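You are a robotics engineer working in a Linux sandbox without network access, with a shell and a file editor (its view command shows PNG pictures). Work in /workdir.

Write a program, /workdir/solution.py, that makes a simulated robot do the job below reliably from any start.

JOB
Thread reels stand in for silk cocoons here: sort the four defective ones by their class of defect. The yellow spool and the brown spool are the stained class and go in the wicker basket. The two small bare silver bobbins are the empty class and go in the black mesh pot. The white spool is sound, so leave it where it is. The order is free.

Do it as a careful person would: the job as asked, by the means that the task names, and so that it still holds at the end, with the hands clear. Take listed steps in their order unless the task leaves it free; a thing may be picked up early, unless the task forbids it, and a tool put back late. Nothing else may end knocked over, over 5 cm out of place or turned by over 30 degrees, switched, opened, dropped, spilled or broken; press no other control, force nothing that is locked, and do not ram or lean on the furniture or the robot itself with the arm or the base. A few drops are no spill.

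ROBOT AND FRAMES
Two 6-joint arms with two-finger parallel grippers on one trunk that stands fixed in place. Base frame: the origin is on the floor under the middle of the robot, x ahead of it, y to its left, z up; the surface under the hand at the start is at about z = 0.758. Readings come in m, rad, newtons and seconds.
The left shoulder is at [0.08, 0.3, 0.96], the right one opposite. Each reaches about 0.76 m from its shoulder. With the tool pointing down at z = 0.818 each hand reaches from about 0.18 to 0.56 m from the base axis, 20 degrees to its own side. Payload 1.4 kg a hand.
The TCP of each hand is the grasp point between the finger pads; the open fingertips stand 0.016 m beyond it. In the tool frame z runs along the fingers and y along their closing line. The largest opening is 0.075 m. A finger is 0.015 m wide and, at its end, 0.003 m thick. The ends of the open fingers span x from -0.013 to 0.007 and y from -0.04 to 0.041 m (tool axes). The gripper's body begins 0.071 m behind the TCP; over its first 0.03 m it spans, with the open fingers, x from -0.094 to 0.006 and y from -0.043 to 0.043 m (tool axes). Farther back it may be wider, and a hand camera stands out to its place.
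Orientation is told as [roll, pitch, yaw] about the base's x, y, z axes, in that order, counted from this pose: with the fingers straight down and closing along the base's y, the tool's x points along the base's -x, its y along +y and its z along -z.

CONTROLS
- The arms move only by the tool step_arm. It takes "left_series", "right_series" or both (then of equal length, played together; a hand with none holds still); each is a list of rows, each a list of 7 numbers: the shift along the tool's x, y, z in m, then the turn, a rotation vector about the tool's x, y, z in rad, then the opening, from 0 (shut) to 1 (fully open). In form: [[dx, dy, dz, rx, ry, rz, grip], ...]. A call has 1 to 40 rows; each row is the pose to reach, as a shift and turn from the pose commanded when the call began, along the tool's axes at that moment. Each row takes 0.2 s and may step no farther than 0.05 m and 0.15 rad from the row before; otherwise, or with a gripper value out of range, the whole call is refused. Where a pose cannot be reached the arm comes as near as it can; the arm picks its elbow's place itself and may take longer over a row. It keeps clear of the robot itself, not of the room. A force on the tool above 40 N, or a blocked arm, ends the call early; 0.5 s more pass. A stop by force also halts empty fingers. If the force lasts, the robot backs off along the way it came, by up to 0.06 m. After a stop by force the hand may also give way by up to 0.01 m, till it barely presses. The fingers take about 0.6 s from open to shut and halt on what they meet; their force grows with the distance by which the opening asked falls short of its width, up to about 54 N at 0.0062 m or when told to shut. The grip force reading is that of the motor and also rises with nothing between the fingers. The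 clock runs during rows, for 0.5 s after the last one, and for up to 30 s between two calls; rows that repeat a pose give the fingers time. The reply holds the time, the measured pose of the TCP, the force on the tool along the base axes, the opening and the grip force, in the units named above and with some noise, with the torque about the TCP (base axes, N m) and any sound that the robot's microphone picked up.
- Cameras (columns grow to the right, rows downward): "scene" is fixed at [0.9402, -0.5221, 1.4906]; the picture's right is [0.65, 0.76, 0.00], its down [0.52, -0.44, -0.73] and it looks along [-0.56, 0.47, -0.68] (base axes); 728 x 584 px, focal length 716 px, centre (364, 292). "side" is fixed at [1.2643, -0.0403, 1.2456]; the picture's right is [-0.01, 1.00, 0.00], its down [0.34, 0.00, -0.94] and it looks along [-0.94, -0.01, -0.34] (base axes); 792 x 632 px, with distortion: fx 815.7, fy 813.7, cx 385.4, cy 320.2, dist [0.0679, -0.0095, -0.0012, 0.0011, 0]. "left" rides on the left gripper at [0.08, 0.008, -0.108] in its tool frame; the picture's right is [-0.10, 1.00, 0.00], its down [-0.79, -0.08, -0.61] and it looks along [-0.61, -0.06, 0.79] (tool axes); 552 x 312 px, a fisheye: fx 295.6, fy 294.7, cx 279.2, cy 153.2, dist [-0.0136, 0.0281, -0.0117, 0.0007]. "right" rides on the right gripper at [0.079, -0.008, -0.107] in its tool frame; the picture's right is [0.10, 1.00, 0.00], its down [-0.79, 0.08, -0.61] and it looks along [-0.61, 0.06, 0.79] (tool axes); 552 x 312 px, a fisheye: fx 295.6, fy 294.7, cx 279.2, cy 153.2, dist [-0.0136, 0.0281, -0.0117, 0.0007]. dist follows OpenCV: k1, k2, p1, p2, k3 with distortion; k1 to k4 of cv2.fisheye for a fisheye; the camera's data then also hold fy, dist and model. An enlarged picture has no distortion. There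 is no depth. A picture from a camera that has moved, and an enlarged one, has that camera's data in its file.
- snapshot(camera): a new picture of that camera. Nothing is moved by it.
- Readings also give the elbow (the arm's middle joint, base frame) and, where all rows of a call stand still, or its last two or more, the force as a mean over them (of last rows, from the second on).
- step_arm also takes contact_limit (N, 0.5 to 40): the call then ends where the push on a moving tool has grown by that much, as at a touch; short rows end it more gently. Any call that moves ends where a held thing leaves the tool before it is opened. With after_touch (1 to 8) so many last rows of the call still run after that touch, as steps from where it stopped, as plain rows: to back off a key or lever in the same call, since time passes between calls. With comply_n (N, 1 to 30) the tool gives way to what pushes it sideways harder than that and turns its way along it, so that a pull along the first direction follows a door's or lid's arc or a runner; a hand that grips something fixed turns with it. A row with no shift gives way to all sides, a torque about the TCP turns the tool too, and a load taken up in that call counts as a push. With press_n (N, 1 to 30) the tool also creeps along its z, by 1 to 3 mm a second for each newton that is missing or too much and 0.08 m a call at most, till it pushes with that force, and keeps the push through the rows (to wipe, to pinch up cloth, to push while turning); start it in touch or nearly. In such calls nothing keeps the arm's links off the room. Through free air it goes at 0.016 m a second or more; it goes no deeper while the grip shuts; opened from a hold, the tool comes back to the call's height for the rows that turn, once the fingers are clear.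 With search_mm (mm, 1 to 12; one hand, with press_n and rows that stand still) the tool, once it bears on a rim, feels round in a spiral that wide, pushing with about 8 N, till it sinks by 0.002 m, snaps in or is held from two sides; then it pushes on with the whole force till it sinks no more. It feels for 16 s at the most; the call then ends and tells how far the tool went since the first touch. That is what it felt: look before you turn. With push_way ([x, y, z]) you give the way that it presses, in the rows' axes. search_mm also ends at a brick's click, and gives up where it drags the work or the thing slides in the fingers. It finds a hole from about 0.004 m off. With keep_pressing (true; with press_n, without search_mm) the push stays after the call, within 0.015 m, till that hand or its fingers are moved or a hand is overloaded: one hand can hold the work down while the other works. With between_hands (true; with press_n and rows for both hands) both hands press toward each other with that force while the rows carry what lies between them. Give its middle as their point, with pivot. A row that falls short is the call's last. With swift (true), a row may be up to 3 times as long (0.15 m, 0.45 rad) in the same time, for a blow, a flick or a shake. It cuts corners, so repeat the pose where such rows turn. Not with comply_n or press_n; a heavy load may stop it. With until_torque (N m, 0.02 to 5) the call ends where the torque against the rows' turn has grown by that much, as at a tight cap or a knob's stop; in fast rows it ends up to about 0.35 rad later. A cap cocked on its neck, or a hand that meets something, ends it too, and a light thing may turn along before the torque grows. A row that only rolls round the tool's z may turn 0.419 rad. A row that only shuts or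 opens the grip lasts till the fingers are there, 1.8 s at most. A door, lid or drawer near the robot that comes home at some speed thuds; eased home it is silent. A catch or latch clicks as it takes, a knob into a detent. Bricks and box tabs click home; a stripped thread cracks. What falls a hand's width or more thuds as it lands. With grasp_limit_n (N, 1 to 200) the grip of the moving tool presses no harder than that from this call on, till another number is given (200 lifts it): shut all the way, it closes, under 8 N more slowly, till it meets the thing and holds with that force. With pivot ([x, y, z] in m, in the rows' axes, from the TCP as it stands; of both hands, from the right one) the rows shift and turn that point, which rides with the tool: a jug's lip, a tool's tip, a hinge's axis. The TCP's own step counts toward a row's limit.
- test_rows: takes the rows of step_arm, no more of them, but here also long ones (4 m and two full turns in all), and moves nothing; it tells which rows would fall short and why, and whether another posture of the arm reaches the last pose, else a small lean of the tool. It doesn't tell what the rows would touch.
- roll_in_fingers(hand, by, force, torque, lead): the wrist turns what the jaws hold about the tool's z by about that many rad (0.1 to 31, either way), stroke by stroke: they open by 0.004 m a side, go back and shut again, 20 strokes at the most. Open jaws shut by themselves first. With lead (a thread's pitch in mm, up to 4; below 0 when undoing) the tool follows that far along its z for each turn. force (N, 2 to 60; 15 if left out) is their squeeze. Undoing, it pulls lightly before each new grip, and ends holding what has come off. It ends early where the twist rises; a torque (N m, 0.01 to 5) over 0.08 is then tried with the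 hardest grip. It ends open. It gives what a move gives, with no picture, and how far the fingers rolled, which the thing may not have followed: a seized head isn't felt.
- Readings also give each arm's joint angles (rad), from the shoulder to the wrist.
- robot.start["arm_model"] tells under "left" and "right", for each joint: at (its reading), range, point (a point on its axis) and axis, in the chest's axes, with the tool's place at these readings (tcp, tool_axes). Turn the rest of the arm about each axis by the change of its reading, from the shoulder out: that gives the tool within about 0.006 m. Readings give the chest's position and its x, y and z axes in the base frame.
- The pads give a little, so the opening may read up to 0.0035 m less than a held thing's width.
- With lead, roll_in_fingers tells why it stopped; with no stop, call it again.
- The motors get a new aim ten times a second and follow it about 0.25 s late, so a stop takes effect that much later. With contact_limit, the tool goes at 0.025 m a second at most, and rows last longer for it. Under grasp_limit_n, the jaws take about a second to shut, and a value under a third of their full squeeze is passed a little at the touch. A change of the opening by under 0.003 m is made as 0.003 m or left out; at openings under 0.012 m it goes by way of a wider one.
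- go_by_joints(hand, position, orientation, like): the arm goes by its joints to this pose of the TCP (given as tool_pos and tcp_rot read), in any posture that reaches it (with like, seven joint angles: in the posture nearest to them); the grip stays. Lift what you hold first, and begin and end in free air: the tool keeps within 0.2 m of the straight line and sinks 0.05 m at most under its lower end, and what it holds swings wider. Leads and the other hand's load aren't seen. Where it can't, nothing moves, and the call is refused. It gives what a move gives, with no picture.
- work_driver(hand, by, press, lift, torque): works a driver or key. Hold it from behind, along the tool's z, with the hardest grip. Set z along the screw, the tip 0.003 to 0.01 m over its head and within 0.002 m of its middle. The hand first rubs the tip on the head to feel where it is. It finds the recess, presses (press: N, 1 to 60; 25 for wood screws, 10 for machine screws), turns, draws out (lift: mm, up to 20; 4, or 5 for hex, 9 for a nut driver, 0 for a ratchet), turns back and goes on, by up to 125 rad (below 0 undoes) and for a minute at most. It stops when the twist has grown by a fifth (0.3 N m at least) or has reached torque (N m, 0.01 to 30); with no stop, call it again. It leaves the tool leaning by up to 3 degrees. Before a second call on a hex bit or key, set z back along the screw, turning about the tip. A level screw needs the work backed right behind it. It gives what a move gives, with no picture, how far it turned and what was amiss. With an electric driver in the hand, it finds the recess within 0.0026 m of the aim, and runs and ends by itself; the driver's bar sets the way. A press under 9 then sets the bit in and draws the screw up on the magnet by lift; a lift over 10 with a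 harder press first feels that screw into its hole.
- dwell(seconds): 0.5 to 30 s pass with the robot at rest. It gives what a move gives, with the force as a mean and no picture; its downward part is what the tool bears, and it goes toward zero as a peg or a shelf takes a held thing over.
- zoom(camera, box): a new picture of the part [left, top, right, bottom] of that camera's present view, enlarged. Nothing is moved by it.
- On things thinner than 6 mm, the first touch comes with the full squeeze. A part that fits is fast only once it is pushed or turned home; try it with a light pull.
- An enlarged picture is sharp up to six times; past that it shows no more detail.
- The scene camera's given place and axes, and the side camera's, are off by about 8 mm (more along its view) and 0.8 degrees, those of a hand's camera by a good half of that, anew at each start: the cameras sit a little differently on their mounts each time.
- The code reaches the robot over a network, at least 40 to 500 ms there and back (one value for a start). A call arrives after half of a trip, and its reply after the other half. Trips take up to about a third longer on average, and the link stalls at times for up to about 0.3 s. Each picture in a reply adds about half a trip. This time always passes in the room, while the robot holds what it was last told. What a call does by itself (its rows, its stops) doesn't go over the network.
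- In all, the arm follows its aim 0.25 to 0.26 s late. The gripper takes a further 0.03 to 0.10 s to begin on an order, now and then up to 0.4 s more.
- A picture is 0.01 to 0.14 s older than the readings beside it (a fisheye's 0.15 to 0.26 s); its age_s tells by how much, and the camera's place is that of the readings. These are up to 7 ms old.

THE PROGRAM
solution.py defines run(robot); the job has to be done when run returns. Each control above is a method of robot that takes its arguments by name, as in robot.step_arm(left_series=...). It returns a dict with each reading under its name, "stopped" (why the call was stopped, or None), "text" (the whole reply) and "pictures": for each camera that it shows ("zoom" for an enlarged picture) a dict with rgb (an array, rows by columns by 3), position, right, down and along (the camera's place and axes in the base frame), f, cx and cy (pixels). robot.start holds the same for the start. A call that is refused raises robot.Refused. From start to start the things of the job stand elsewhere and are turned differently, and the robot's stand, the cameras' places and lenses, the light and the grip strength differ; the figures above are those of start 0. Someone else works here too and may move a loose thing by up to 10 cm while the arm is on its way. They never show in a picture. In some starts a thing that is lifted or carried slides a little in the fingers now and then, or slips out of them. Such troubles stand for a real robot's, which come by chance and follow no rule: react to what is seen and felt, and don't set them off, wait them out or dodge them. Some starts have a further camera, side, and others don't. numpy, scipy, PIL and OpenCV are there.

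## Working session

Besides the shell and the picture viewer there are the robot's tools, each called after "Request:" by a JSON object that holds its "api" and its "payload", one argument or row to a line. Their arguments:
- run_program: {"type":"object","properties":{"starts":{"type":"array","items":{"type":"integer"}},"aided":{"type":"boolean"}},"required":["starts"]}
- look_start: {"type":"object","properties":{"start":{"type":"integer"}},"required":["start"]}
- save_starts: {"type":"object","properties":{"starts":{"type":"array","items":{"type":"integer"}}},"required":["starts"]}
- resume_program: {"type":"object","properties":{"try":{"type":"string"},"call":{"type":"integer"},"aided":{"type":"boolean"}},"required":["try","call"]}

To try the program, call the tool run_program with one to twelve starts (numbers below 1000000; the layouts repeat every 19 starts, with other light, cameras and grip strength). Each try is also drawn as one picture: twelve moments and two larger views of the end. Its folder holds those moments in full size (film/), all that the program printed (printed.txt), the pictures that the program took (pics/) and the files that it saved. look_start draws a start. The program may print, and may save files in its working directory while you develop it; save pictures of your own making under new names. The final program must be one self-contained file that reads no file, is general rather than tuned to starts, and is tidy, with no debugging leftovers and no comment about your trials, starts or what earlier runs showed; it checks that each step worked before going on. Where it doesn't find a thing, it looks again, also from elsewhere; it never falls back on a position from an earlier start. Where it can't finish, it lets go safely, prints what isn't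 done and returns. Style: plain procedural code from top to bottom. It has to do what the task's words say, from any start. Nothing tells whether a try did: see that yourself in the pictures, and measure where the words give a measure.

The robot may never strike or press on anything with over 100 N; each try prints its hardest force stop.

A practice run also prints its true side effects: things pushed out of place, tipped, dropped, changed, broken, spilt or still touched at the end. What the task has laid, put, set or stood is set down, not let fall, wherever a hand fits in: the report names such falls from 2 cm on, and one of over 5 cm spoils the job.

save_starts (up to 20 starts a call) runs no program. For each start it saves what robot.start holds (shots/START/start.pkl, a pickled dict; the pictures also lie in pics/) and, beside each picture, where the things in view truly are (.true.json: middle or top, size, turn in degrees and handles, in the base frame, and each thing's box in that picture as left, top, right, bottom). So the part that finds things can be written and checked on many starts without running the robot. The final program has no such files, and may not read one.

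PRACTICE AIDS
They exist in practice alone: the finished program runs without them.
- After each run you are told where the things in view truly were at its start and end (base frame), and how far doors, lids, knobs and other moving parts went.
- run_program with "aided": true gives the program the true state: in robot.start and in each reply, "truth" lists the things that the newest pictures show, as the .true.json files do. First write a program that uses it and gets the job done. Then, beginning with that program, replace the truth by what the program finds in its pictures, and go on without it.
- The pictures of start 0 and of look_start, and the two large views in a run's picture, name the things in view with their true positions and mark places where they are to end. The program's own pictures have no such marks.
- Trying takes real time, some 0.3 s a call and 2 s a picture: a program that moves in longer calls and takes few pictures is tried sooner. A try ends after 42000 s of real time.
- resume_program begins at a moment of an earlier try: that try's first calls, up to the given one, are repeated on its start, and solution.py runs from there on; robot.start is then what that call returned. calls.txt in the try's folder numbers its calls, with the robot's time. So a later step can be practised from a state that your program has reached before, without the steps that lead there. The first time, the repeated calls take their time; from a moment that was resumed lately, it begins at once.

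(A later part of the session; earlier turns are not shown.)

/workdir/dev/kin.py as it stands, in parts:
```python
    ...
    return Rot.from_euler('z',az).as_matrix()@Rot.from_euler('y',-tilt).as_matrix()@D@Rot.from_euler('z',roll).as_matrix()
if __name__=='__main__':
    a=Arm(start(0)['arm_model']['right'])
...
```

```bash
cd /workdir/runs/002_start0; ls . pics film; cut -c1-400 printed.txt; cat calls.txt | cut -c1-200
```

```text
.:
calls.txt
film
film.png
log.pkl
pics
printed.txt
solution.py

film:
00_0s.png
01_0s.png
02_6s.png
03_6s.png
04_12s.png
05_12s.png
06_18s.png
07_18s.png
08_18s.png
09_18s.png
10_18s.png
11_18s.png

pics:
000_left.json
000_left.png
000_right.json
000_right.png
000_scene.json
000_scene.png
000_side.json
000_side.png
001_zoom.json
001_zoom.png
002_zoom.json
002_zoom.png
004_zoom.json
004_zoom.png
007_zoom.json
007_zoom.png
009_zoom.json
009_zoom.png
016_scene.json
016_scene.png
3.16 times; it has an f, cx and cy of its own
{'position': array([ 1.2643, -0.0403,  1.2456]), 'right': array([-0.0144,  0.9999,  0.    ]), 'down': array([ 0.3387,  0.0049, -0.9409]), 'along': array([-0.9408, -0.0135, -0.3387]), 'f': 2576.1, 'cx': 1039.8, 'cy': 316.5, 'age_s': 0.039} (632, 792, 3) ['stopped', 'text', '3.16 times; it has an f, cx and cy of its own', 'truth', 'pictures']
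{'position': array([ 0.3189, -0.3095,  0.9905]), 'right': array([-0.0989,  0.9951, -0.007 ]), 'down': array([0.7842, 0.0823, 0.615 ]), 'along': array([ 0.6126,  0.0554, -0.7885]), 'f': 584.2, 'cx': 286.4, 'cy': 283.5, 'age_s': 0.23} (552, 552, 3)
err [-0.0002  0.0007 -0.0036] [-0.001  0.009  0.007] None [] 4.4 [3.1, -0.4, -0.2]
t: 4.4
left_tool_pos: [0.3986, 0.299, 0.8855]
left_tcp_rot: [0.005, -0.005, -0.012]
left_force: [-0.1, -0.3, -0.4]
left_mean force: [0.07, 0.02, 0.19]
left_torque: [0.02, -0.05, -0.01]
left_grip_width: 0.0751
left_gripper_force: 0.0
left_joint angles: [0.007, 0.466, 0.0, 1.625, 1.044, 1.576, -0.005]
left_elbow: [0.1991, 0.2991, 1.1961]
right_tool_pos: [0.3998, -0.2993, 0.8864]
right_tcp_rot: [-0.009, -0.001, -1.564]
right_force: [3.1, -0.4, -0.2]
right_mean force: [5.09, -0.04, 0.01]
right_torque: [-0.03, 0.04, 0.0]
right_grip_width: 0.0751
right_gripper_force: 0.1
right_joint angles: [-0.126, 0.333, 0.0, 1.81, 1.005, 1.574, 1.438]
right_elbow: [0.166, -0.3131, 1.2088]
right joints allow a turn about the tool's z of: [0.524, -3.665]
chest position: [-0.0001, -0.0002, 0.96]
chest axes: [[1.0, 0.0, 0.0], [0.0, 1.0, 0.0], [0.0, 0.0, 1.0]]
['stopped', 'text', 't', 'left_tool_pos', 'left_tcp_rot', 'left_force', 'left_mean force', 'left_torque', 'left_grip_width', 'left_gripper_force', 'left_joint angles', 'left_elbow', 'right_tool_pos', 'right_tcp_rot', 'right_force', 'right_mean force', 'right_torque', 'right_grip_width', 'right_gripper_force', 'right_joint angles', 'right_elbow', "right joints allow a turn about the tool's z of", '
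err [ 0.0002  0.0003 -0.0012] [-0.004  0.004 -0.001] None [] 6.2 [3.1, -0.1, -0.7]
err [-0.0018 -0.0018  0.0061] [ 0.003 -0.017 -0.014] None [] 10.3 [-1.7, -0.1, -0.7]
err [ 0.0004  0.001  -0.0048] [0.005 0.02  0.012] None [] 12.2 [4.2, 0.0, 0.2]
err [-0.0012 -0.0003  0.0065] [-0.    -0.015 -0.003] None [] 13.9 [-1.9, -1.5, 0.2]
err [ 0.0023 -0.001  -0.0015] [-0.006  0.002 -0.013] None [] 15.6 [-2.5, -1.4, 0.6]
err [-0.0038 -0.0007 -0.0007] [0.001 0.009 0.004] None [] 17.5 [-5.4, -2.3, -0.1]
['stopped', 'text', 'taken', 'truth', 'pictures'] taken
{'stopped': None, 'text': 'right hand would fall short: row 1 (row 1: the arm is stretched; short by 0.166 m and 0.0 rad; no clear posture reaches the last pose from here)', 'right hand would fall short': 'row 1 (row 1: the arm is stretched; short by 0.166 m and 0.0 rad; no clear posture reaches the last pose from here)', 'truth': [{'name': 'empty bobbin', 'centre': [0.433, -0.227, 0.764], 'size':
1 0.1 s zoom
2 0.4 s zoom
3 4.4 s step_arm
4 4.6 s zoom
5 6.2 s step_arm
6 6.3 s zoom
7 10.3 s step_arm
8 10.5 s zoom
9 12.2 s step_arm
10 13.9 s step_arm
11 15.6 s step_arm
12 17.5 s step_arm
13 17.7 s snapshot
14 17.9 s test_rows
```

```bash
cd /workdir/runs/002_start0/pics; python3 -c "
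import cv2,numpy as np
ims=[cv2.resize(cv2.imread(f),(792,632)) for f in ['001_zoom.png','004_zoom.png','007_zoom.png','009_zoom.png']]
cv2.imwrite('/workdir/dev/a.png',np.vstack([np.hstack(ims[:2]),np.hstack(ims[2:])]))
a=cv2.resize(cv2.imread('000_right.png'),None,fx=2,fy=2,interpolation=cv2.INTER_CUBIC); b=cv2.resize(cv2.imread('002_zoom.png'),(624,624))
cv2.imwrite('/workdir/dev/b.png',np.hstack([a,b]))
"
```

```text
(no output)
```

View /workdir/dev/a.png

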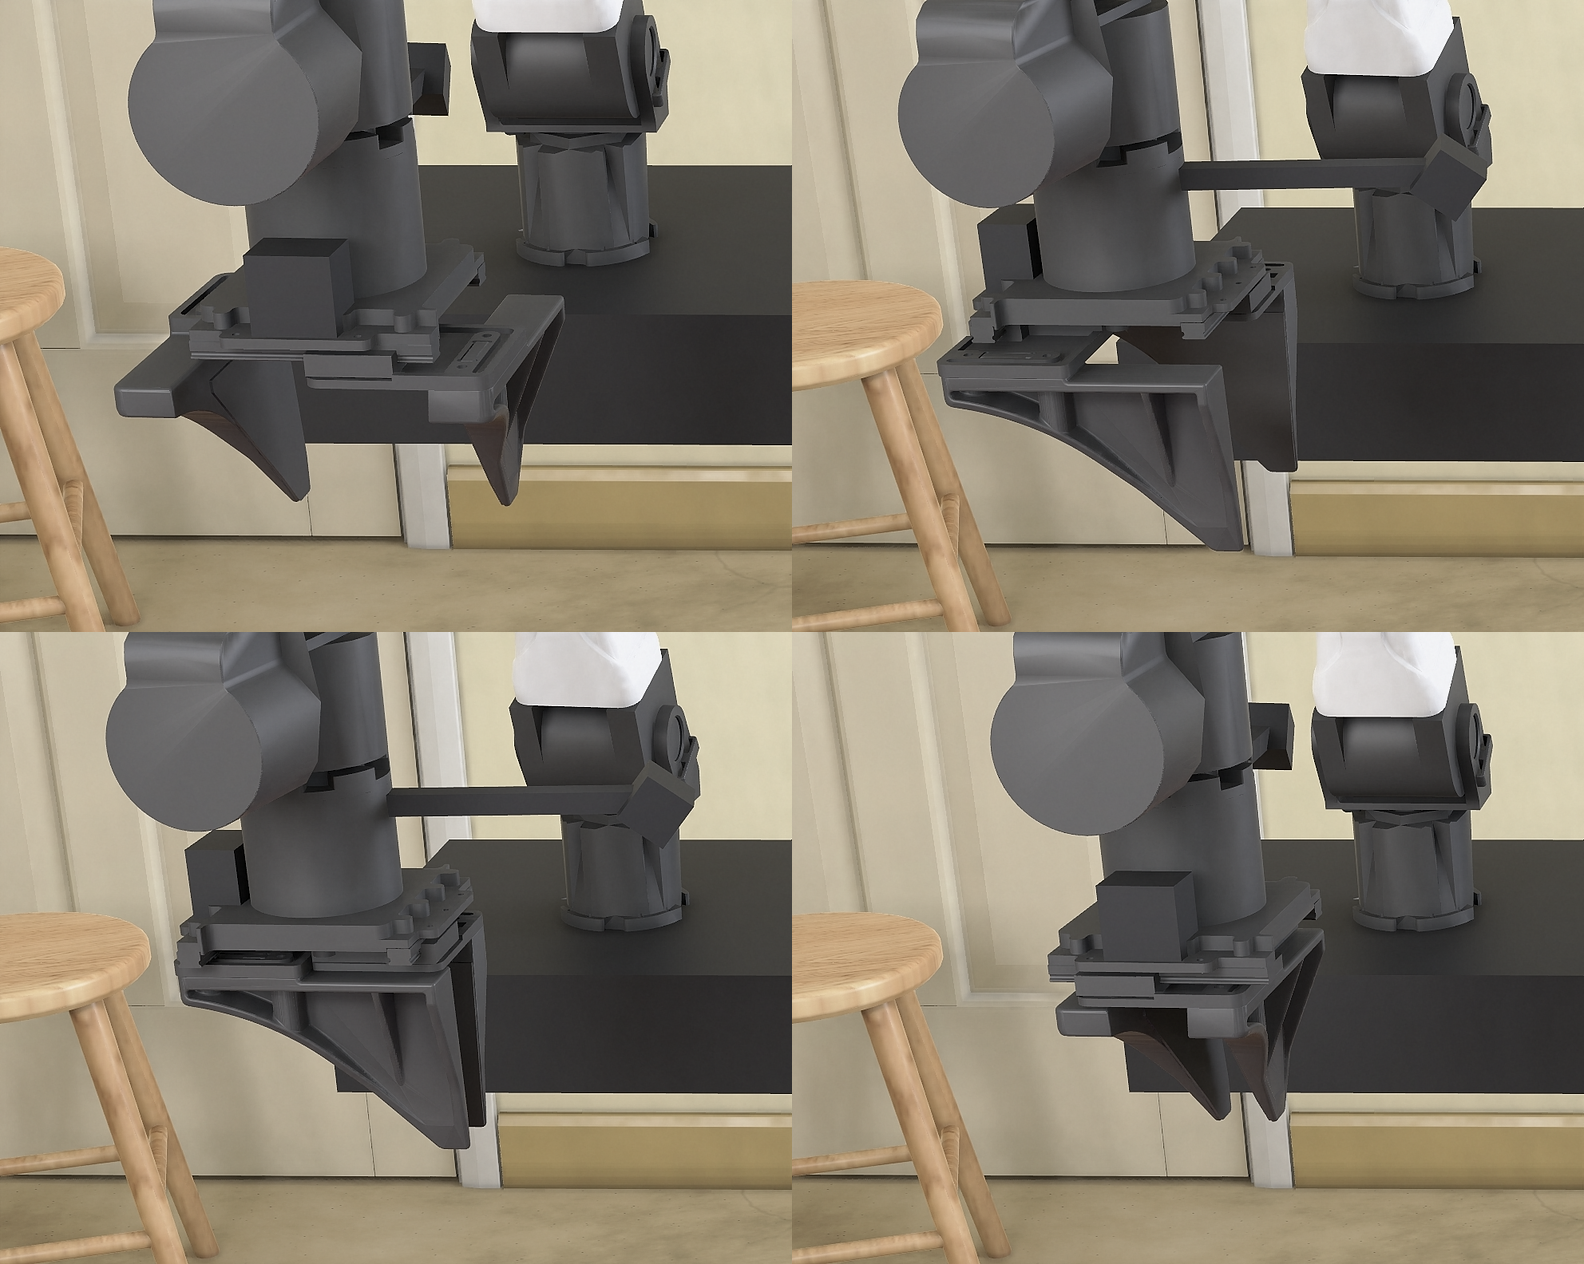

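View /workdir/dev/b.png

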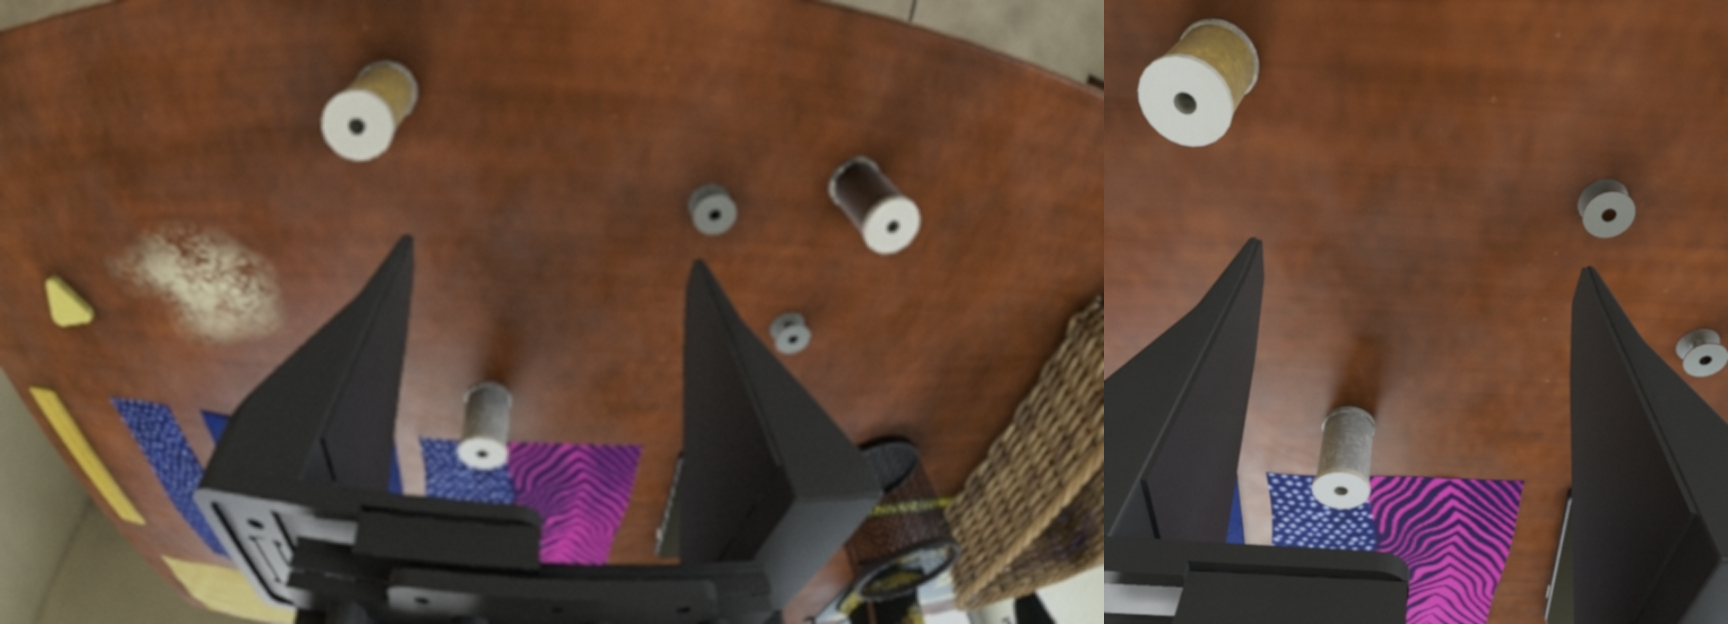

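```bash
cd /workdir; cat > solution.py <<'EOF'
import numpy as np, pickle, time
from scipy.spatial.transform import Rotation as Rot
D=np.diag([-1.,1,-1])
def pose(az,tilt,roll=0):
    return Rot.from_euler('z',az).as_matrix()@Rot.from_euler('y',-tilt).as_matrix()@D@Rot.from_euler('z',roll).as_matrix()
def run(robot):
    log=[('start',robot.start)]
    st={'r':robot.start}
    def cur(h):
        r=st['r']; return np.array(r[h+'_tool_pos']), Rot.from_euler('xyz',r[h+'_tcp_rot']).as_matrix()@D
    def move(h,p,R,g,**kw):
        p0,R0=cur(h); d=R0.T@(np.array(p)-p0); w=Rot.from_matrix(R0.T@R).as_rotvec()
        n=int(max(2,np.linalg.norm(d)/0.03+1,np.linalg.norm(w)/0.12+1))
        rows=[[*(d*(i+1)/n),*(w*(i+1)/n),g] for i in range(n)]
        rows+= [rows[-1]]*2
        r=robot.step_arm(**{h+'_series':[[float(v) for v in x] for x in rows]},**kw); st['r']=r; log.append(('move',r))
        p1,R1=cur(h); print('err',np.round(p1-p,4),np.round(Rot.from_matrix(R1@R.T).as_rotvec(),3),r['stopped'])
        return r
    def snap(c):
        r=robot.snapshot(camera=c); log.append(('snap',r)); return r
    def at(x,y,z,t,roll=0,daz=0):
        az=np.arctan2(y+0.3,x-0.06)
        move('right',[x,y,z],pose(az+daz,t,roll),1); snap('right')
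    p=cur('right')[0]
    move('right',[p[0],p[1],0.93],cur('right')[1],1)
    for a in [(0.42,-0.3,0.95,0),(0.45,-0.2,0.95,0),(0.45,-0.25,1.02,0),(0.52,-0.25,0.95,0.3),(0.5,-0.15,0.92,0.3),(0.5,-0.25,0.9,0.3),(0.5,-0.25,0.92,0.3),(0.5,-0.25,0.9,0.3),
              (0.51,-0.25,0.9,0.3),(0.5,-0.25,0.9,0.3),(0.5,-0.26,0.9,0.3),(0.5,-0.25,0.9,0.3),(0.5,-0.24,0.9,0.3),(0.5,-0.25,0.9,0.3),
              (0.5,-0.25,0.92,0.1,0.8),(0.5,-0.25,0.92,0.1,-0.8),(0.5,-0.25,0.92,0.1,-1.5),(0.5,-0.25,0.92,0.1,1.5),(0.55,-0.3,0.95,0.5),(0.45,-0.35,0.9,0.5),(0.4,-0.2,0.93,0.8)]:
        at(*a)
    pickle.dump(log,open('log.pkl','wb'))
EOF; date
```

```text
bash: warning: here-document at line 35 delimited by end-of-file (wanted `EOF')
```

Request:
{"api": "run_program", "payload": {
  "starts": [12,18,13],
  "aided": true
}}

```text
start 12: the program crashed; ended at 0 s after 0 calls; force stops 0; side effects: none; picture: runs/003_start12/film.png
truly, at the start (base frame, m): empty bobbin middle [0.486, -0.246, 0.764], turned 180.0 degrees; pen pot middle [0.65, -0.057, 0.807], turned 20.0 degrees; empty bobbin middle [0.509, -0.177, 0.764], turned 43.0 degrees; brown thread spool middle [0.513, -0.081, 0.779], turned 12.0 degrees; finished-work basket middle [0.6, 0.241, 0.809], turned 77.0 degrees; yellow thread spool middle [0.492, -0.338, 0.779], turned 140.0 degrees; white thread spool middle [0.601, -0.195, 0.779], turned -18.0 degrees; middle table drawer middle [0.511, -0.25, 0.666], slid to 0.0 (shut 0.0, open 0.24); right table drawer middle [0.511, -0.53, 0.666], slid to 0.0 (shut 0.0, open 0.24); yellow marking chalk middle [0.567, -0.628, 0.761], turned -140.0 degrees; mobile phone middle [0.735, -0.165, 0.762], turned -86.0 degrees; cut ankara piece middle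 [0.763, -0.307, 0.758], its own corners [[0.663, -0.232, 0.758], [0.664, -0.379, 0.758], [0.86, -0.379, 0.758], [0.859, -0.231, 0.759]], 100% lying open; quilted lining piece middle [0.762, -0.476, 0.759], its own corners [[0.666, -0.396, 0.758], [0.658, -0.544, 0.758], [0.856, -0.555, 0.759], [0.863, -0.406, 0.759]], 100% lying open
truly, at the end (base frame, m): empty bobbin middle [0.486, -0.246, 0.764], turned 180.0 degrees; pen pot middle [0.65, -0.057, 0.807], turned 20.0 degrees; empty bobbin middle [0.509, -0.177, 0.764], turned 43.0 degrees; brown thread spool middle [0.513, -0.081, 0.779], turned 12.0 degrees; finished-work basket middle [0.6, 0.241, 0.809], turned 77.0 degrees; yellow thread spool middle [0.492, -0.338, 0.779], turned 140.0 degrees; white thread spool middle [0.601, -0.195, 0.779], turned -18.0 degrees; middle table drawer middle [0.511, -0.25, 0.666], slid to 0.0 (shut 0.0, open 0.24); right table drawer middle [0.511, -0.53, 0.666], slid to 0.0 (shut 0.0, open 0.24); yellow marking chalk middle [0.567, -0.628, 0.761], turned -140.0 degrees; mobile phone middle [0.735, -0.165, 0.762], turned -86.0 degrees; cut ankara piece middle [0.763, -0.307, 0.758], its own corners [[0.663, -0.232, 0.758], [0.664, -0.379, 0.758], [0.86, -0.379, 0.758], [0.859, -0.231, 0.759]], 100% lying open; quilted lining piece middle [0.762, -0.476, 0.759], its own corners [[0.666, -0.396, 0.758], [0.658, -0.544, 0.758], [0.856, -0.555, 0.759], [0.863, -0.406, 0.759]], 100% lying open
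truly, parts that move: middle table drawer slides from 0 (shut) to 240 (open) mm: 0 at the start, 0 to 0 on the way, 0 at the end; right table drawer slides from 0 (shut) to 240 (open) mm: 0 at the start, 0 to 0 on the way, 0 at the end
Traceback (most recent call last):
  File "solution.py", line 31, in <module>
    EOF; date
    ^^^
NameError: name 'EOF' is not defined

start 18: the program crashed; ended at 0 s after 0 calls; force stops 0; side effects: none; picture: runs/003_start18/film.png
truly, at the start (base frame, m): empty bobbin middle [0.485, -0.182, 0.764], turned -7.0 degrees; pen pot middle [0.722, -0.015, 0.807], turned -90.0 degrees; empty bobbin middle [0.543, -0.074, 0.764], turned 139.0 degrees; brown thread spool middle [0.496, -0.093, 0.779], turned -14.0 degrees; finished-work basket middle [0.636, 0.243, 0.808], turned -69.0 degrees; yellow thread spool middle [0.523, -0.339, 0.779], turned -171.0 degrees; white thread spool middle [0.533, -0.291, 0.779], turned 69.0 degrees; middle table drawer middle [0.561, -0.25, 0.666], slid to 0.0 (shut 0.0, open 0.24); right table drawer middle [0.561, -0.53, 0.666], slid to 0.0 (shut 0.0, open 0.24); yellow marking chalk middle [0.617, -0.628, 0.761], turned -140.0 degrees; mobile phone middle [0.785, -0.165, 0.762], turned -86.0 degrees; cut ankara piece middle [0.813, -0.307, 0.758], its own corners [[0.713, -0.232, 0.758], [0.714, -0.379, 0.758], [0.91, -0.379, 0.758], [0.909, -0.231, 0.759]], 100% lying open
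truly, at the end (base frame, m): empty bobbin middle [0.485, -0.182, 0.764], turned -7.0 degrees; pen pot middle [0.722, -0.015, 0.807], turned -90.0 degrees; empty bobbin middle [0.543, -0.074, 0.764], turned 139.0 degrees; brown thread spool middle [0.496, -0.093, 0.779], turned -14.0 degrees; finished-work basket middle [0.636, 0.243, 0.808], turned -69.0 degrees; yellow thread spool middle [0.523, -0.339, 0.779], turned -171.0 degrees; white thread spool middle [0.533, -0.291, 0.779], turned 69.0 degrees; middle table drawer middle [0.561, -0.25, 0.666], slid to 0.0 (shut 0.0, open 0.24); right table drawer middle [0.561, -0.53, 0.666], slid to 0.0 (shut 0.0, open 0.24); yellow marking chalk middle [0.617, -0.628, 0.761], turned -140.0 degrees; mobile phone middle [0.785, -0.165, 0.762], turned -86.0 degrees; cut ankara piece middle [0.813, -0.307, 0.758], its own corners [[0.713, -0.232, 0.758], [0.714, -0.379, 0.758], [0.91, -0.379, 0.758], [0.909, -0.231, 0.759]], 100% lying open
truly, parts that move: middle table drawer slides from 0 (shut) to 240 (open) mm: 0 at the start, 0 to 0 on the way, 0 at the end; right table drawer slides from 0 (shut) to 240 (open) mm: 0 at the start, 0 to 0 on the way, 0 at the end
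Traceback (most recent call last):
  File "solution.py", line 31, in <module>
    EOF; date
    ^^^
NameError: name 'EOF' is not defined

start 13: the program crashed; ended at 0 s after 0 calls; force stops 0; side effects: none; picture: runs/003_start13/film.png
truly, at the start (base frame, m): empty bobbin middle [0.459, -0.249, 0.764], turned -50.0 degrees; pen pot middle [0.675, -0.032, 0.807], turned -102.0 degrees; empty bobbin middle [0.454, -0.175, 0.764], turned 116.0 degrees; brown thread spool middle [0.533, -0.143, 0.779], turned 55.0 degrees; finished-work basket middle [0.59, 0.248, 0.808], turned -179.0 degrees; yellow thread spool middle [0.649, -0.336, 0.779], turned -32.0 degrees; white thread spool middle [0.562, -0.281, 0.779], turned -9.0 degrees; middle table drawer middle [0.561, -0.3, 0.666], slid to 0.0 (shut 0.0, open 0.24); right table drawer middle [0.561, -0.58, 0.666], slid to 0.0 (shut 0.0, open 0.24); mobile phone middle [0.785, -0.215, 0.762], turned -86.0 degrees; cut ankara piece middle [0.813, -0.357, 0.758], its own corners [[0.713, -0.282, 0.758], [0.714, -0.429, 0.758], [0.91, -0.429, 0.758], [0.909, -0.281, 0.759]], 100% lying open
truly, at the end (base frame, m): empty bobbin middle [0.459, -0.249, 0.764], turned -50.0 degrees; pen pot middle [0.675, -0.032, 0.807], turned -102.0 degrees; empty bobbin middle [0.454, -0.175, 0.764], turned 116.0 degrees; brown thread spool middle [0.533, -0.143, 0.779], turned 55.0 degrees; finished-work basket middle [0.59, 0.248, 0.808], turned -179.0 degrees; yellow thread spool middle [0.649, -0.336, 0.779], turned -32.0 degrees; white thread spool middle [0.562, -0.281, 0.779], turned -9.0 degrees; middle table drawer middle [0.561, -0.3, 0.666], slid to 0.0 (shut 0.0, open 0.24); right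 table drawer middle [0.561, -0.58, 0.666], slid to 0.0 (shut 0.0, open 0.24); mobile phone middle [0.785, -0.215, 0.762], turned -86.0 degrees; cut ankara piece middle [0.813, -0.357, 0.758], its own corners [[0.713, -0.282, 0.758], [0.714, -0.429, 0.758], [0.91, -0.429, 0.758], [0.909, -0.281, 0.759]], 100% lying open
truly, parts that move: middle table drawer slides from 0 (shut) to 240 (open) mm: 0 at the start, 0 to 0 on the way, 0 at the end; right table drawer slides from 0 (shut) to 240 (open) mm: 0 at the start, 0 to 0 on the way, 0 at the end
Traceback (most recent call last):
  File "solution.py", line 31, in <module>
    EOF; date
    ^^^
NameError: name 'EOF' is not defined
```

```bash
cd /workdir; sed -i '$d' solution.py; python3 -m py_compile solution.py && echo ok
```

```text
ok
```

Request:
{"api": "run_program", "payload": {
  "starts": [12,18,13],
  "aided": true
}}

```text
start 12: the program ran to its end; ended at 56 s after 43 calls; force stops 0; side effects: none; picture: runs/004_start12/film.png
truly, at the start (base frame, m): empty bobbin middle [0.486, -0.246, 0.764], turned 180.0 degrees; pen pot middle [0.65, -0.057, 0.807], turned 20.0 degrees; empty bobbin middle [0.509, -0.177, 0.764], turned 43.0 degrees; brown thread spool middle [0.513, -0.081, 0.779], turned 12.0 degrees; finished-work basket middle [0.6, 0.241, 0.809], turned 77.0 degrees; yellow thread spool middle [0.492, -0.338, 0.779], turned 140.0 degrees; white thread spool middle [0.601, -0.195, 0.779], turned -18.0 degrees; middle table drawer middle [0.511, -0.25, 0.666], slid to 0.0 (shut 0.0, open 0.24); right table drawer middle [0.511, -0.53, 0.666], slid to 0.0 (shut 0.0, open 0.24); yellow marking chalk middle [0.567, -0.628, 0.761], turned -140.0 degrees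; mobile phone middle [0.735, -0.165, 0.762], turned -86.0 degrees; cut ankara piece middle [0.763, -0.307, 0.758], its own corners [[0.663, -0.232, 0.758], [0.664, -0.379, 0.758], [0.86, -0.379, 0.758], [0.859, -0.231, 0.759]], 100% lying open; quilted lining piece middle [0.762, -0.476, 0.759], its own corners [[0.666, -0.396, 0.758], [0.658, -0.544, 0.758], [0.856, -0.555, 0.759], [0.863, -0.406, 0.759]], 100% lying open
truly, at the end (base frame, m): empty bobbin middle [0.486, -0.246, 0.764], turned 180.0 degrees; pen pot middle [0.65, -0.057, 0.807], turned 20.0 degrees; empty bobbin middle [0.509, -0.177, 0.764], turned 43.0 degrees; brown thread spool middle [0.513, -0.081, 0.779], turned 12.0 degrees; finished-work basket middle [0.6, 0.241, 0.809], turned 77.0 degrees; yellow thread spool middle [0.492, -0.338, 0.779], turned 140.0 degrees; white thread spool middle [0.601, -0.195, 0.779], turned -18.0 degrees; middle table drawer middle [0.511, -0.25, 0.666], slid to 0.0 (shut 0.0, open 0.24); mobile phone middle [0.735, -0.165, 0.762], turned -86.0 degrees; cut ankara piece middle [0.763, -0.307, 0.758], its own corners [[0.663, -0.232, 0.758], [0.664, -0.379, 0.758], [0.86, -0.379, 0.758], [0.859, -0.231, 0.759]], 100% lying open; right table drawer middle [0.511, -0.53, 0.666], slid to 0.0 (shut 0.0, open 0.24)
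truly, parts that move: middle table drawer slides from 0 (shut) to 240 (open) mm: 0 at the start, 0 to 0 on the way, 0 at the end; right table drawer slides from 0 (shut) to 240 (open) mm: 0 at the start, 0 to 0 on the way, 0 at the end
err [-0.0022 -0.0003 -0.0038] [ 0.     0.014 -0.002] None
err [ 0.0009 -0.0023  0.0046] [-0.005 -0.017 -0.   ] None
err [0.0016 0.0025 0.0018] [ 0.003 -0.002  0.   ] None
err [-0.0021  0.0371 -0.0586] [-0.001  0.019  0.087] None
err [-0.0014 -0.0012  0.0046] [ 0.006 -0.01  -0.004] None
err [ 0.0006 -0.0001  0.0122] [ 0.009 -0.018 -0.003] None
err [ 0.0011  0.0022 -0.0118] [-0.005  0.02   0.003] None
err [-0.0012 -0.0012 -0.0006] [-0.003  0.005  0.001] None
err [ 0.0017 -0.0009  0.0066] [-0.001 -0.012  0.001] None
err [-0.0035 -0.0006  0.003 ] [-0.001 -0.009 -0.001] None
err [ 0.0018  0.     -0.0031] [-0.001  0.005 -0.001] None
err [ 0.0013  0.0015 -0.0042] [-0.001  0.008  0.002] None
err [-0.002 -0.003  0.   ] [ 0.003  0.005 -0.009] None
err [0.0003 0.0006 0.0032] [ 0.002 -0.009  0.001] None
err [0.0009 0.0034 0.0036] [ 0.003 -0.009  0.007] None
err [-0.0006 -0.0012 -0.0001] [-0.011 -0.004  0.005] None
err [ 0.0011 -0.0023 -0.0066] [ 0.006  0.02  -0.019] None
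err [-0.0008 -0.0006  0.0012] [ 0.005 -0.003  0.   ] None
err [-0.0003  0.0031 -0.0008] [-0.007 -0.002  0.019] None
err [ 0.0014  0.0001 -0.0002] [ 0.002  0.004 -0.011] None
err [ 0.0014 -0.0026  0.0015] [-0.002 -0.001  0.005] None
err [-0.0017  0.0022  0.0006] [ 0.003 -0.004  0.006] None

start 18: the program ran to its end; ended at 48 s after 43 calls; force stops 0; side effects: none; picture: runs/004_start18/film.png
truly, at the start (base frame, m): empty bobbin middle [0.485, -0.182, 0.764], turned -7.0 degrees; pen pot middle [0.722, -0.015, 0.807], turned -90.0 degrees; empty bobbin middle [0.543, -0.074, 0.764], turned 139.0 degrees; brown thread spool middle [0.496, -0.093, 0.779], turned -14.0 degrees; finished-work basket middle [0.636, 0.243, 0.808], turned -69.0 degrees; yellow thread spool middle [0.523, -0.339, 0.779], turned -171.0 degrees; white thread spool middle [0.533, -0.291, 0.779], turned 69.0 degrees; middle table drawer middle [0.561, -0.25, 0.666], slid to 0.0 (shut 0.0, open 0.24); right table drawer middle [0.561, -0.53, 0.666], slid to 0.0 (shut 0.0, open 0.24); yellow marking chalk middle [0.617, -0.628, 0.761], turned -140.0 degrees; mobile phone middle [0.785, -0.165, 0.762], turned -86.0 degrees; cut ankara piece middle [0.813, -0.307, 0.758], its own corners [[0.713, -0.232, 0.758], [0.714, -0.379, 0.758], [0.91, -0.379, 0.758], [0.909, -0.231, 0.759]], 100% lying open
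truly, at the end (base frame, m): empty bobbin middle [0.485, -0.182, 0.764], turned -7.0 degrees; pen pot middle [0.722, -0.015, 0.807], turned -90.0 degrees; empty bobbin middle [0.543, -0.074, 0.764], turned 139.0 degrees; brown thread spool middle [0.496, -0.093, 0.779], turned -14.0 degrees; finished-work basket middle [0.636, 0.243, 0.808], turned -69.0 degrees; yellow thread spool middle [0.523, -0.339, 0.779], turned -171.0 degrees; white thread spool middle [0.533, -0.291, 0.779], turned 69.0 degrees; middle table drawer middle [0.561, -0.25, 0.666], slid to 0.0 (shut 0.0, open 0.24); mobile phone middle [0.785, -0.165, 0.762], turned -86.0 degrees; right table drawer middle [0.561, -0.53, 0.666], slid to 0.0 (shut 0.0, open 0.24)
truly, parts that move: middle table drawer slides from 0 (shut) to 240 (open) mm: 0 at the start, 0 to 0 on the way, 0 at the end; right table drawer slides from 0 (shut) to 240 (open) mm: 0 at the start, 0 to 0 on the way, 0 at the end
err [-0.0018  0.0002 -0.005 ] [0.    0.013 0.   ] None
err [-0.0003 -0.0019  0.0063] [-0.005 -0.014 -0.   ] None
err [0.0004 0.0017 0.0023] [ 0.004 -0.006 -0.008] None
err [ 0.0067  0.0421 -0.0574] [ 0.005 -0.031  0.092] None
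err [-0.0067 -0.0041 -0.0017] [-0.004  0.04  -0.001] None
err [-0.0002 -0.0015  0.0012] [ 0.004 -0.005 -0.001] None
err [ 0.0008  0.0028 -0.001 ] [-0.008  0.009  0.007] None
err [-0.0023 -0.0003 -0.0054] [-0.     0.003  0.001] None
err [ 0.003  -0.0012  0.0103] [ 0.002 -0.02  -0.002] None
err [-0.0024 -0.0006  0.001 ] [ 0.    -0.004 -0.003] None
err [ 0.0033 -0.0002 -0.0036] [-0.001  0.01  -0.003] None
err [-0.0012  0.0019 -0.0016] [-0.001  0.007  0.005] None
err [-0.0007 -0.0036 -0.0014] [-0.     0.001 -0.008] None
err [-0.0016 -0.0001  0.0003] [ 0.002  0.002 -0.002] None
err [0.0002 0.0043 0.0009] [ 0.    -0.004  0.011] None
err [ 0.0011 -0.0023  0.0073] [ 0.002 -0.018  0.008] None
err [ 0.     -0.001  -0.0082] [ 0.001  0.027 -0.022] None
err [ 0.0002 -0.0004  0.0013] [-0.002 -0.008  0.001] None
err [0.0012 0.0022 0.0001] [-0.003  0.001  0.021] None
err [-0.0023 -0.001  -0.0015] [ 0.003  0.006 -0.018] None
err [ 0.0024 -0.0001  0.0012] [ 0.    -0.006  0.002] None
err [-0.0008 -0.0019  0.0011] [ 0.001 -0.003 -0.002] None

start 13: the program ran to its end; ended at 46 s after 43 calls; force stops 0; side effects: none; picture: runs/004_start13/film.png
truly, at the start (base frame, m): empty bobbin middle [0.459, -0.249, 0.764], turned -50.0 degrees; pen pot middle [0.675, -0.032, 0.807], turned -102.0 degrees; empty bobbin middle [0.454, -0.175, 0.764], turned 116.0 degrees; brown thread spool middle [0.533, -0.143, 0.779], turned 55.0 degrees; finished-work basket middle [0.59, 0.248, 0.808], turned -179.0 degrees; yellow thread spool middle [0.649, -0.336, 0.779], turned -32.0 degrees; white thread spool middle [0.562, -0.281, 0.779], turned -9.0 degrees; middle table drawer middle [0.561, -0.3, 0.666], slid to 0.0 (shut 0.0, open 0.24); right table drawer middle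 [0.561, -0.58, 0.666], slid to 0.0 (shut 0.0, open 0.24); mobile phone middle [0.785, -0.215, 0.762], turned -86.0 degrees; cut ankara piece middle [0.813, -0.357, 0.758], its own corners [[0.713, -0.282, 0.758], [0.714, -0.429, 0.758], [0.91, -0.429, 0.758], [0.909, -0.281, 0.759]], 100% lying open
truly, at the end (base frame, m): empty bobbin middle [0.459, -0.249, 0.764], turned -50.0 degrees; pen pot middle [0.675, -0.032, 0.807], turned -102.0 degrees; empty bobbin middle [0.454, -0.175, 0.764], turned 116.0 degrees; brown thread spool middle [0.533, -0.143, 0.779], turned 55.0 degrees; finished-work basket middle [0.59, 0.248, 0.808], turned -179.0 degrees; yellow thread spool middle [0.649, -0.336, 0.779], turned -32.0 degrees; white thread spool middle [0.562, -0.281, 0.779], turned -9.0 degrees; middle table drawer middle [0.561, -0.3, 0.666], slid to 0.0 (shut 0.0, open 0.24); mobile phone middle [0.785, -0.215, 0.762], turned -86.0 degrees
truly, parts that move: middle table drawer slides from 0 (shut) to 240 (open) mm: 0 at the start, 0 to 0 on the way, 0 at the end; right table drawer slides from 0 (shut) to 240 (open) mm: 0 at the start, 0 to 0 on the way, 0 at the end
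err [-0.0015  0.     -0.0047] [-0.     0.014  0.001] None
err [0.0003 0.0006 0.0055] [-0.004 -0.012  0.007] None
err [ 0.0026 -0.0013  0.0004] [ 0.005 -0.008 -0.007] None
err [-0.0008  0.0365 -0.0556] [0.001 0.007 0.088] None
err [0.0031 0.0007 0.0005] [ 0.002  0.002 -0.003] None
err [-0.0012 -0.0021  0.0037] [ 0.005 -0.01  -0.002] None
err [ 0.0005  0.0021 -0.0032] [-0.006  0.008  0.   ] None
err [-0.0017  0.0004 -0.0046] [-0.005  0.007 -0.002] None
err [ 0.0012 -0.0004  0.0067] [ 0.001 -0.012 -0.003] None
err [-0.001  -0.0007  0.0036] [ 0.005 -0.012  0.002] None
err [ 0.0022 -0.0011 -0.0038] [0.003 0.008 0.002] None
err [-0.0004  0.0017 -0.0037] [-0.001  0.009  0.007] None
err [-0.0001 -0.0027  0.0007] [-0.002 -0.003 -0.008] None
err [-0.0014 -0.0008  0.0008] [ 0.002 -0.002 -0.002] None
err [-0.0008  0.0038  0.0018] [-0.003 -0.002  0.008] None
err [ 0.0007 -0.0016  0.0047] [-0.008 -0.01   0.004] None
err [ 0.0007 -0.002  -0.0068] [ 0.01   0.017 -0.019] None
err [-0.0004 -0.0008 -0.0006] [-0.002  0.001 -0.002] None
err [-0.0001  0.003   0.0013] [-0.003 -0.004  0.022] None
err [-0.0001 -0.0003 -0.0009] [-0.003  0.003 -0.013] None
err [-0.0007 -0.0003  0.0014] [ 0.006 -0.002 -0.   ] None
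err [ 0.0004 -0.002   0.0009] [ 0.003 -0.004  0.008] None
```

```bash
cd /workdir; ls runs; cat runs/004_start12/printed.txt
```

```text
002_start0
003_start12
003_start13
003_start18
004_start12
004_start13
004_start18
err [-0.0022 -0.0003 -0.0038] [ 0.     0.014 -0.002] None
err [ 0.0009 -0.0023  0.0046] [-0.005 -0.017 -0.   ] None
err [0.0016 0.0025 0.0018] [ 0.003 -0.002  0.   ] None
err [-0.0021  0.0371 -0.0586] [-0.001  0.019  0.087] None
err [-0.0014 -0.0012  0.0046] [ 0.006 -0.01  -0.004] None
err [ 0.0006 -0.0001  0.0122] [ 0.009 -0.018 -0.003] None
err [ 0.0011  0.0022 -0.0118] [-0.005  0.02   0.003] None
err [-0.0012 -0.0012 -0.0006] [-0.003  0.005  0.001] None
err [ 0.0017 -0.0009  0.0066] [-0.001 -0.012  0.001] None
err [-0.0035 -0.0006  0.003 ] [-0.001 -0.009 -0.001] None
err [ 0.0018  0.     -0.0031] [-0.001  0.005 -0.001] None
err [ 0.0013  0.0015 -0.0042] [-0.001  0.008  0.002] None
err [-0.002 -0.003  0.   ] [ 0.003  0.005 -0.009] None
err [0.0003 0.0006 0.0032] [ 0.002 -0.009  0.001] None
err [0.0009 0.0034 0.0036] [ 0.003 -0.009  0.007] None
err [-0.0006 -0.0012 -0.0001] [-0.011 -0.004  0.005] None
err [ 0.0011 -0.0023 -0.0066] [ 0.006  0.02  -0.019] None
err [-0.0008 -0.0006  0.0012] [ 0.005 -0.003  0.   ] None
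err [-0.0003  0.0031 -0.0008] [-0.007 -0.002  0.019] None
err [ 0.0014  0.0001 -0.0002] [ 0.002  0.004 -0.011] None
err [ 0.0014 -0.0026  0.0015] [-0.002 -0.001  0.005] None
err [-0.0017  0.0022  0.0006] [ 0.003 -0.004  0.006] None
```

```bash
cd /workdir/dev; cat > mont.py <<'EOF'
import sys,cv2,numpy as np,glob,os
def montage(files,out='a.png',cols=3,w=600,label=True):
    ims=[]
    for f in files:
        im=cv2.imread(f) if isinstance(f,str) else f
        h=int(im.shape[0]*w/im.shape[1]); im=cv2.resize(im,(w,h),interpolation=cv2.INTER_AREA if w<im.shape[1] else cv2.INTER_CUBIC)
        if isinstance(f,str) and label: cv2.putText(im,os.path.basename(f)[:-4],(4,16),0,0.55,(0,255,0),1)
        ims.append(im)
    rows=[]
    for i in range(0,len(ims),cols):
        r=ims[i:i+cols]; H=max(x.shape[0] for x in r)
        row=np.zeros((H,w*cols,3),np.uint8)
        for j,x in enumerate(r): row[:x.shape[0],j*w:(j+1)*w]=x
        rows.append(row)
    cv2.imwrite('/workdir/dev/'+out,np.vstack(rows))
if __name__=='__main__':
    montage(sys.argv[3:],cols=int(sys.argv[1]),w=int(sys.argv[2]))
EOF
python3 mont.py 3 552 $(ls ../runs/004_start18/pics/*right.png | sed -n '2p;3p;5p;6p;7p;16p;17p;18p;19p;20p;21p;22p')
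```

```text
(no output)
```

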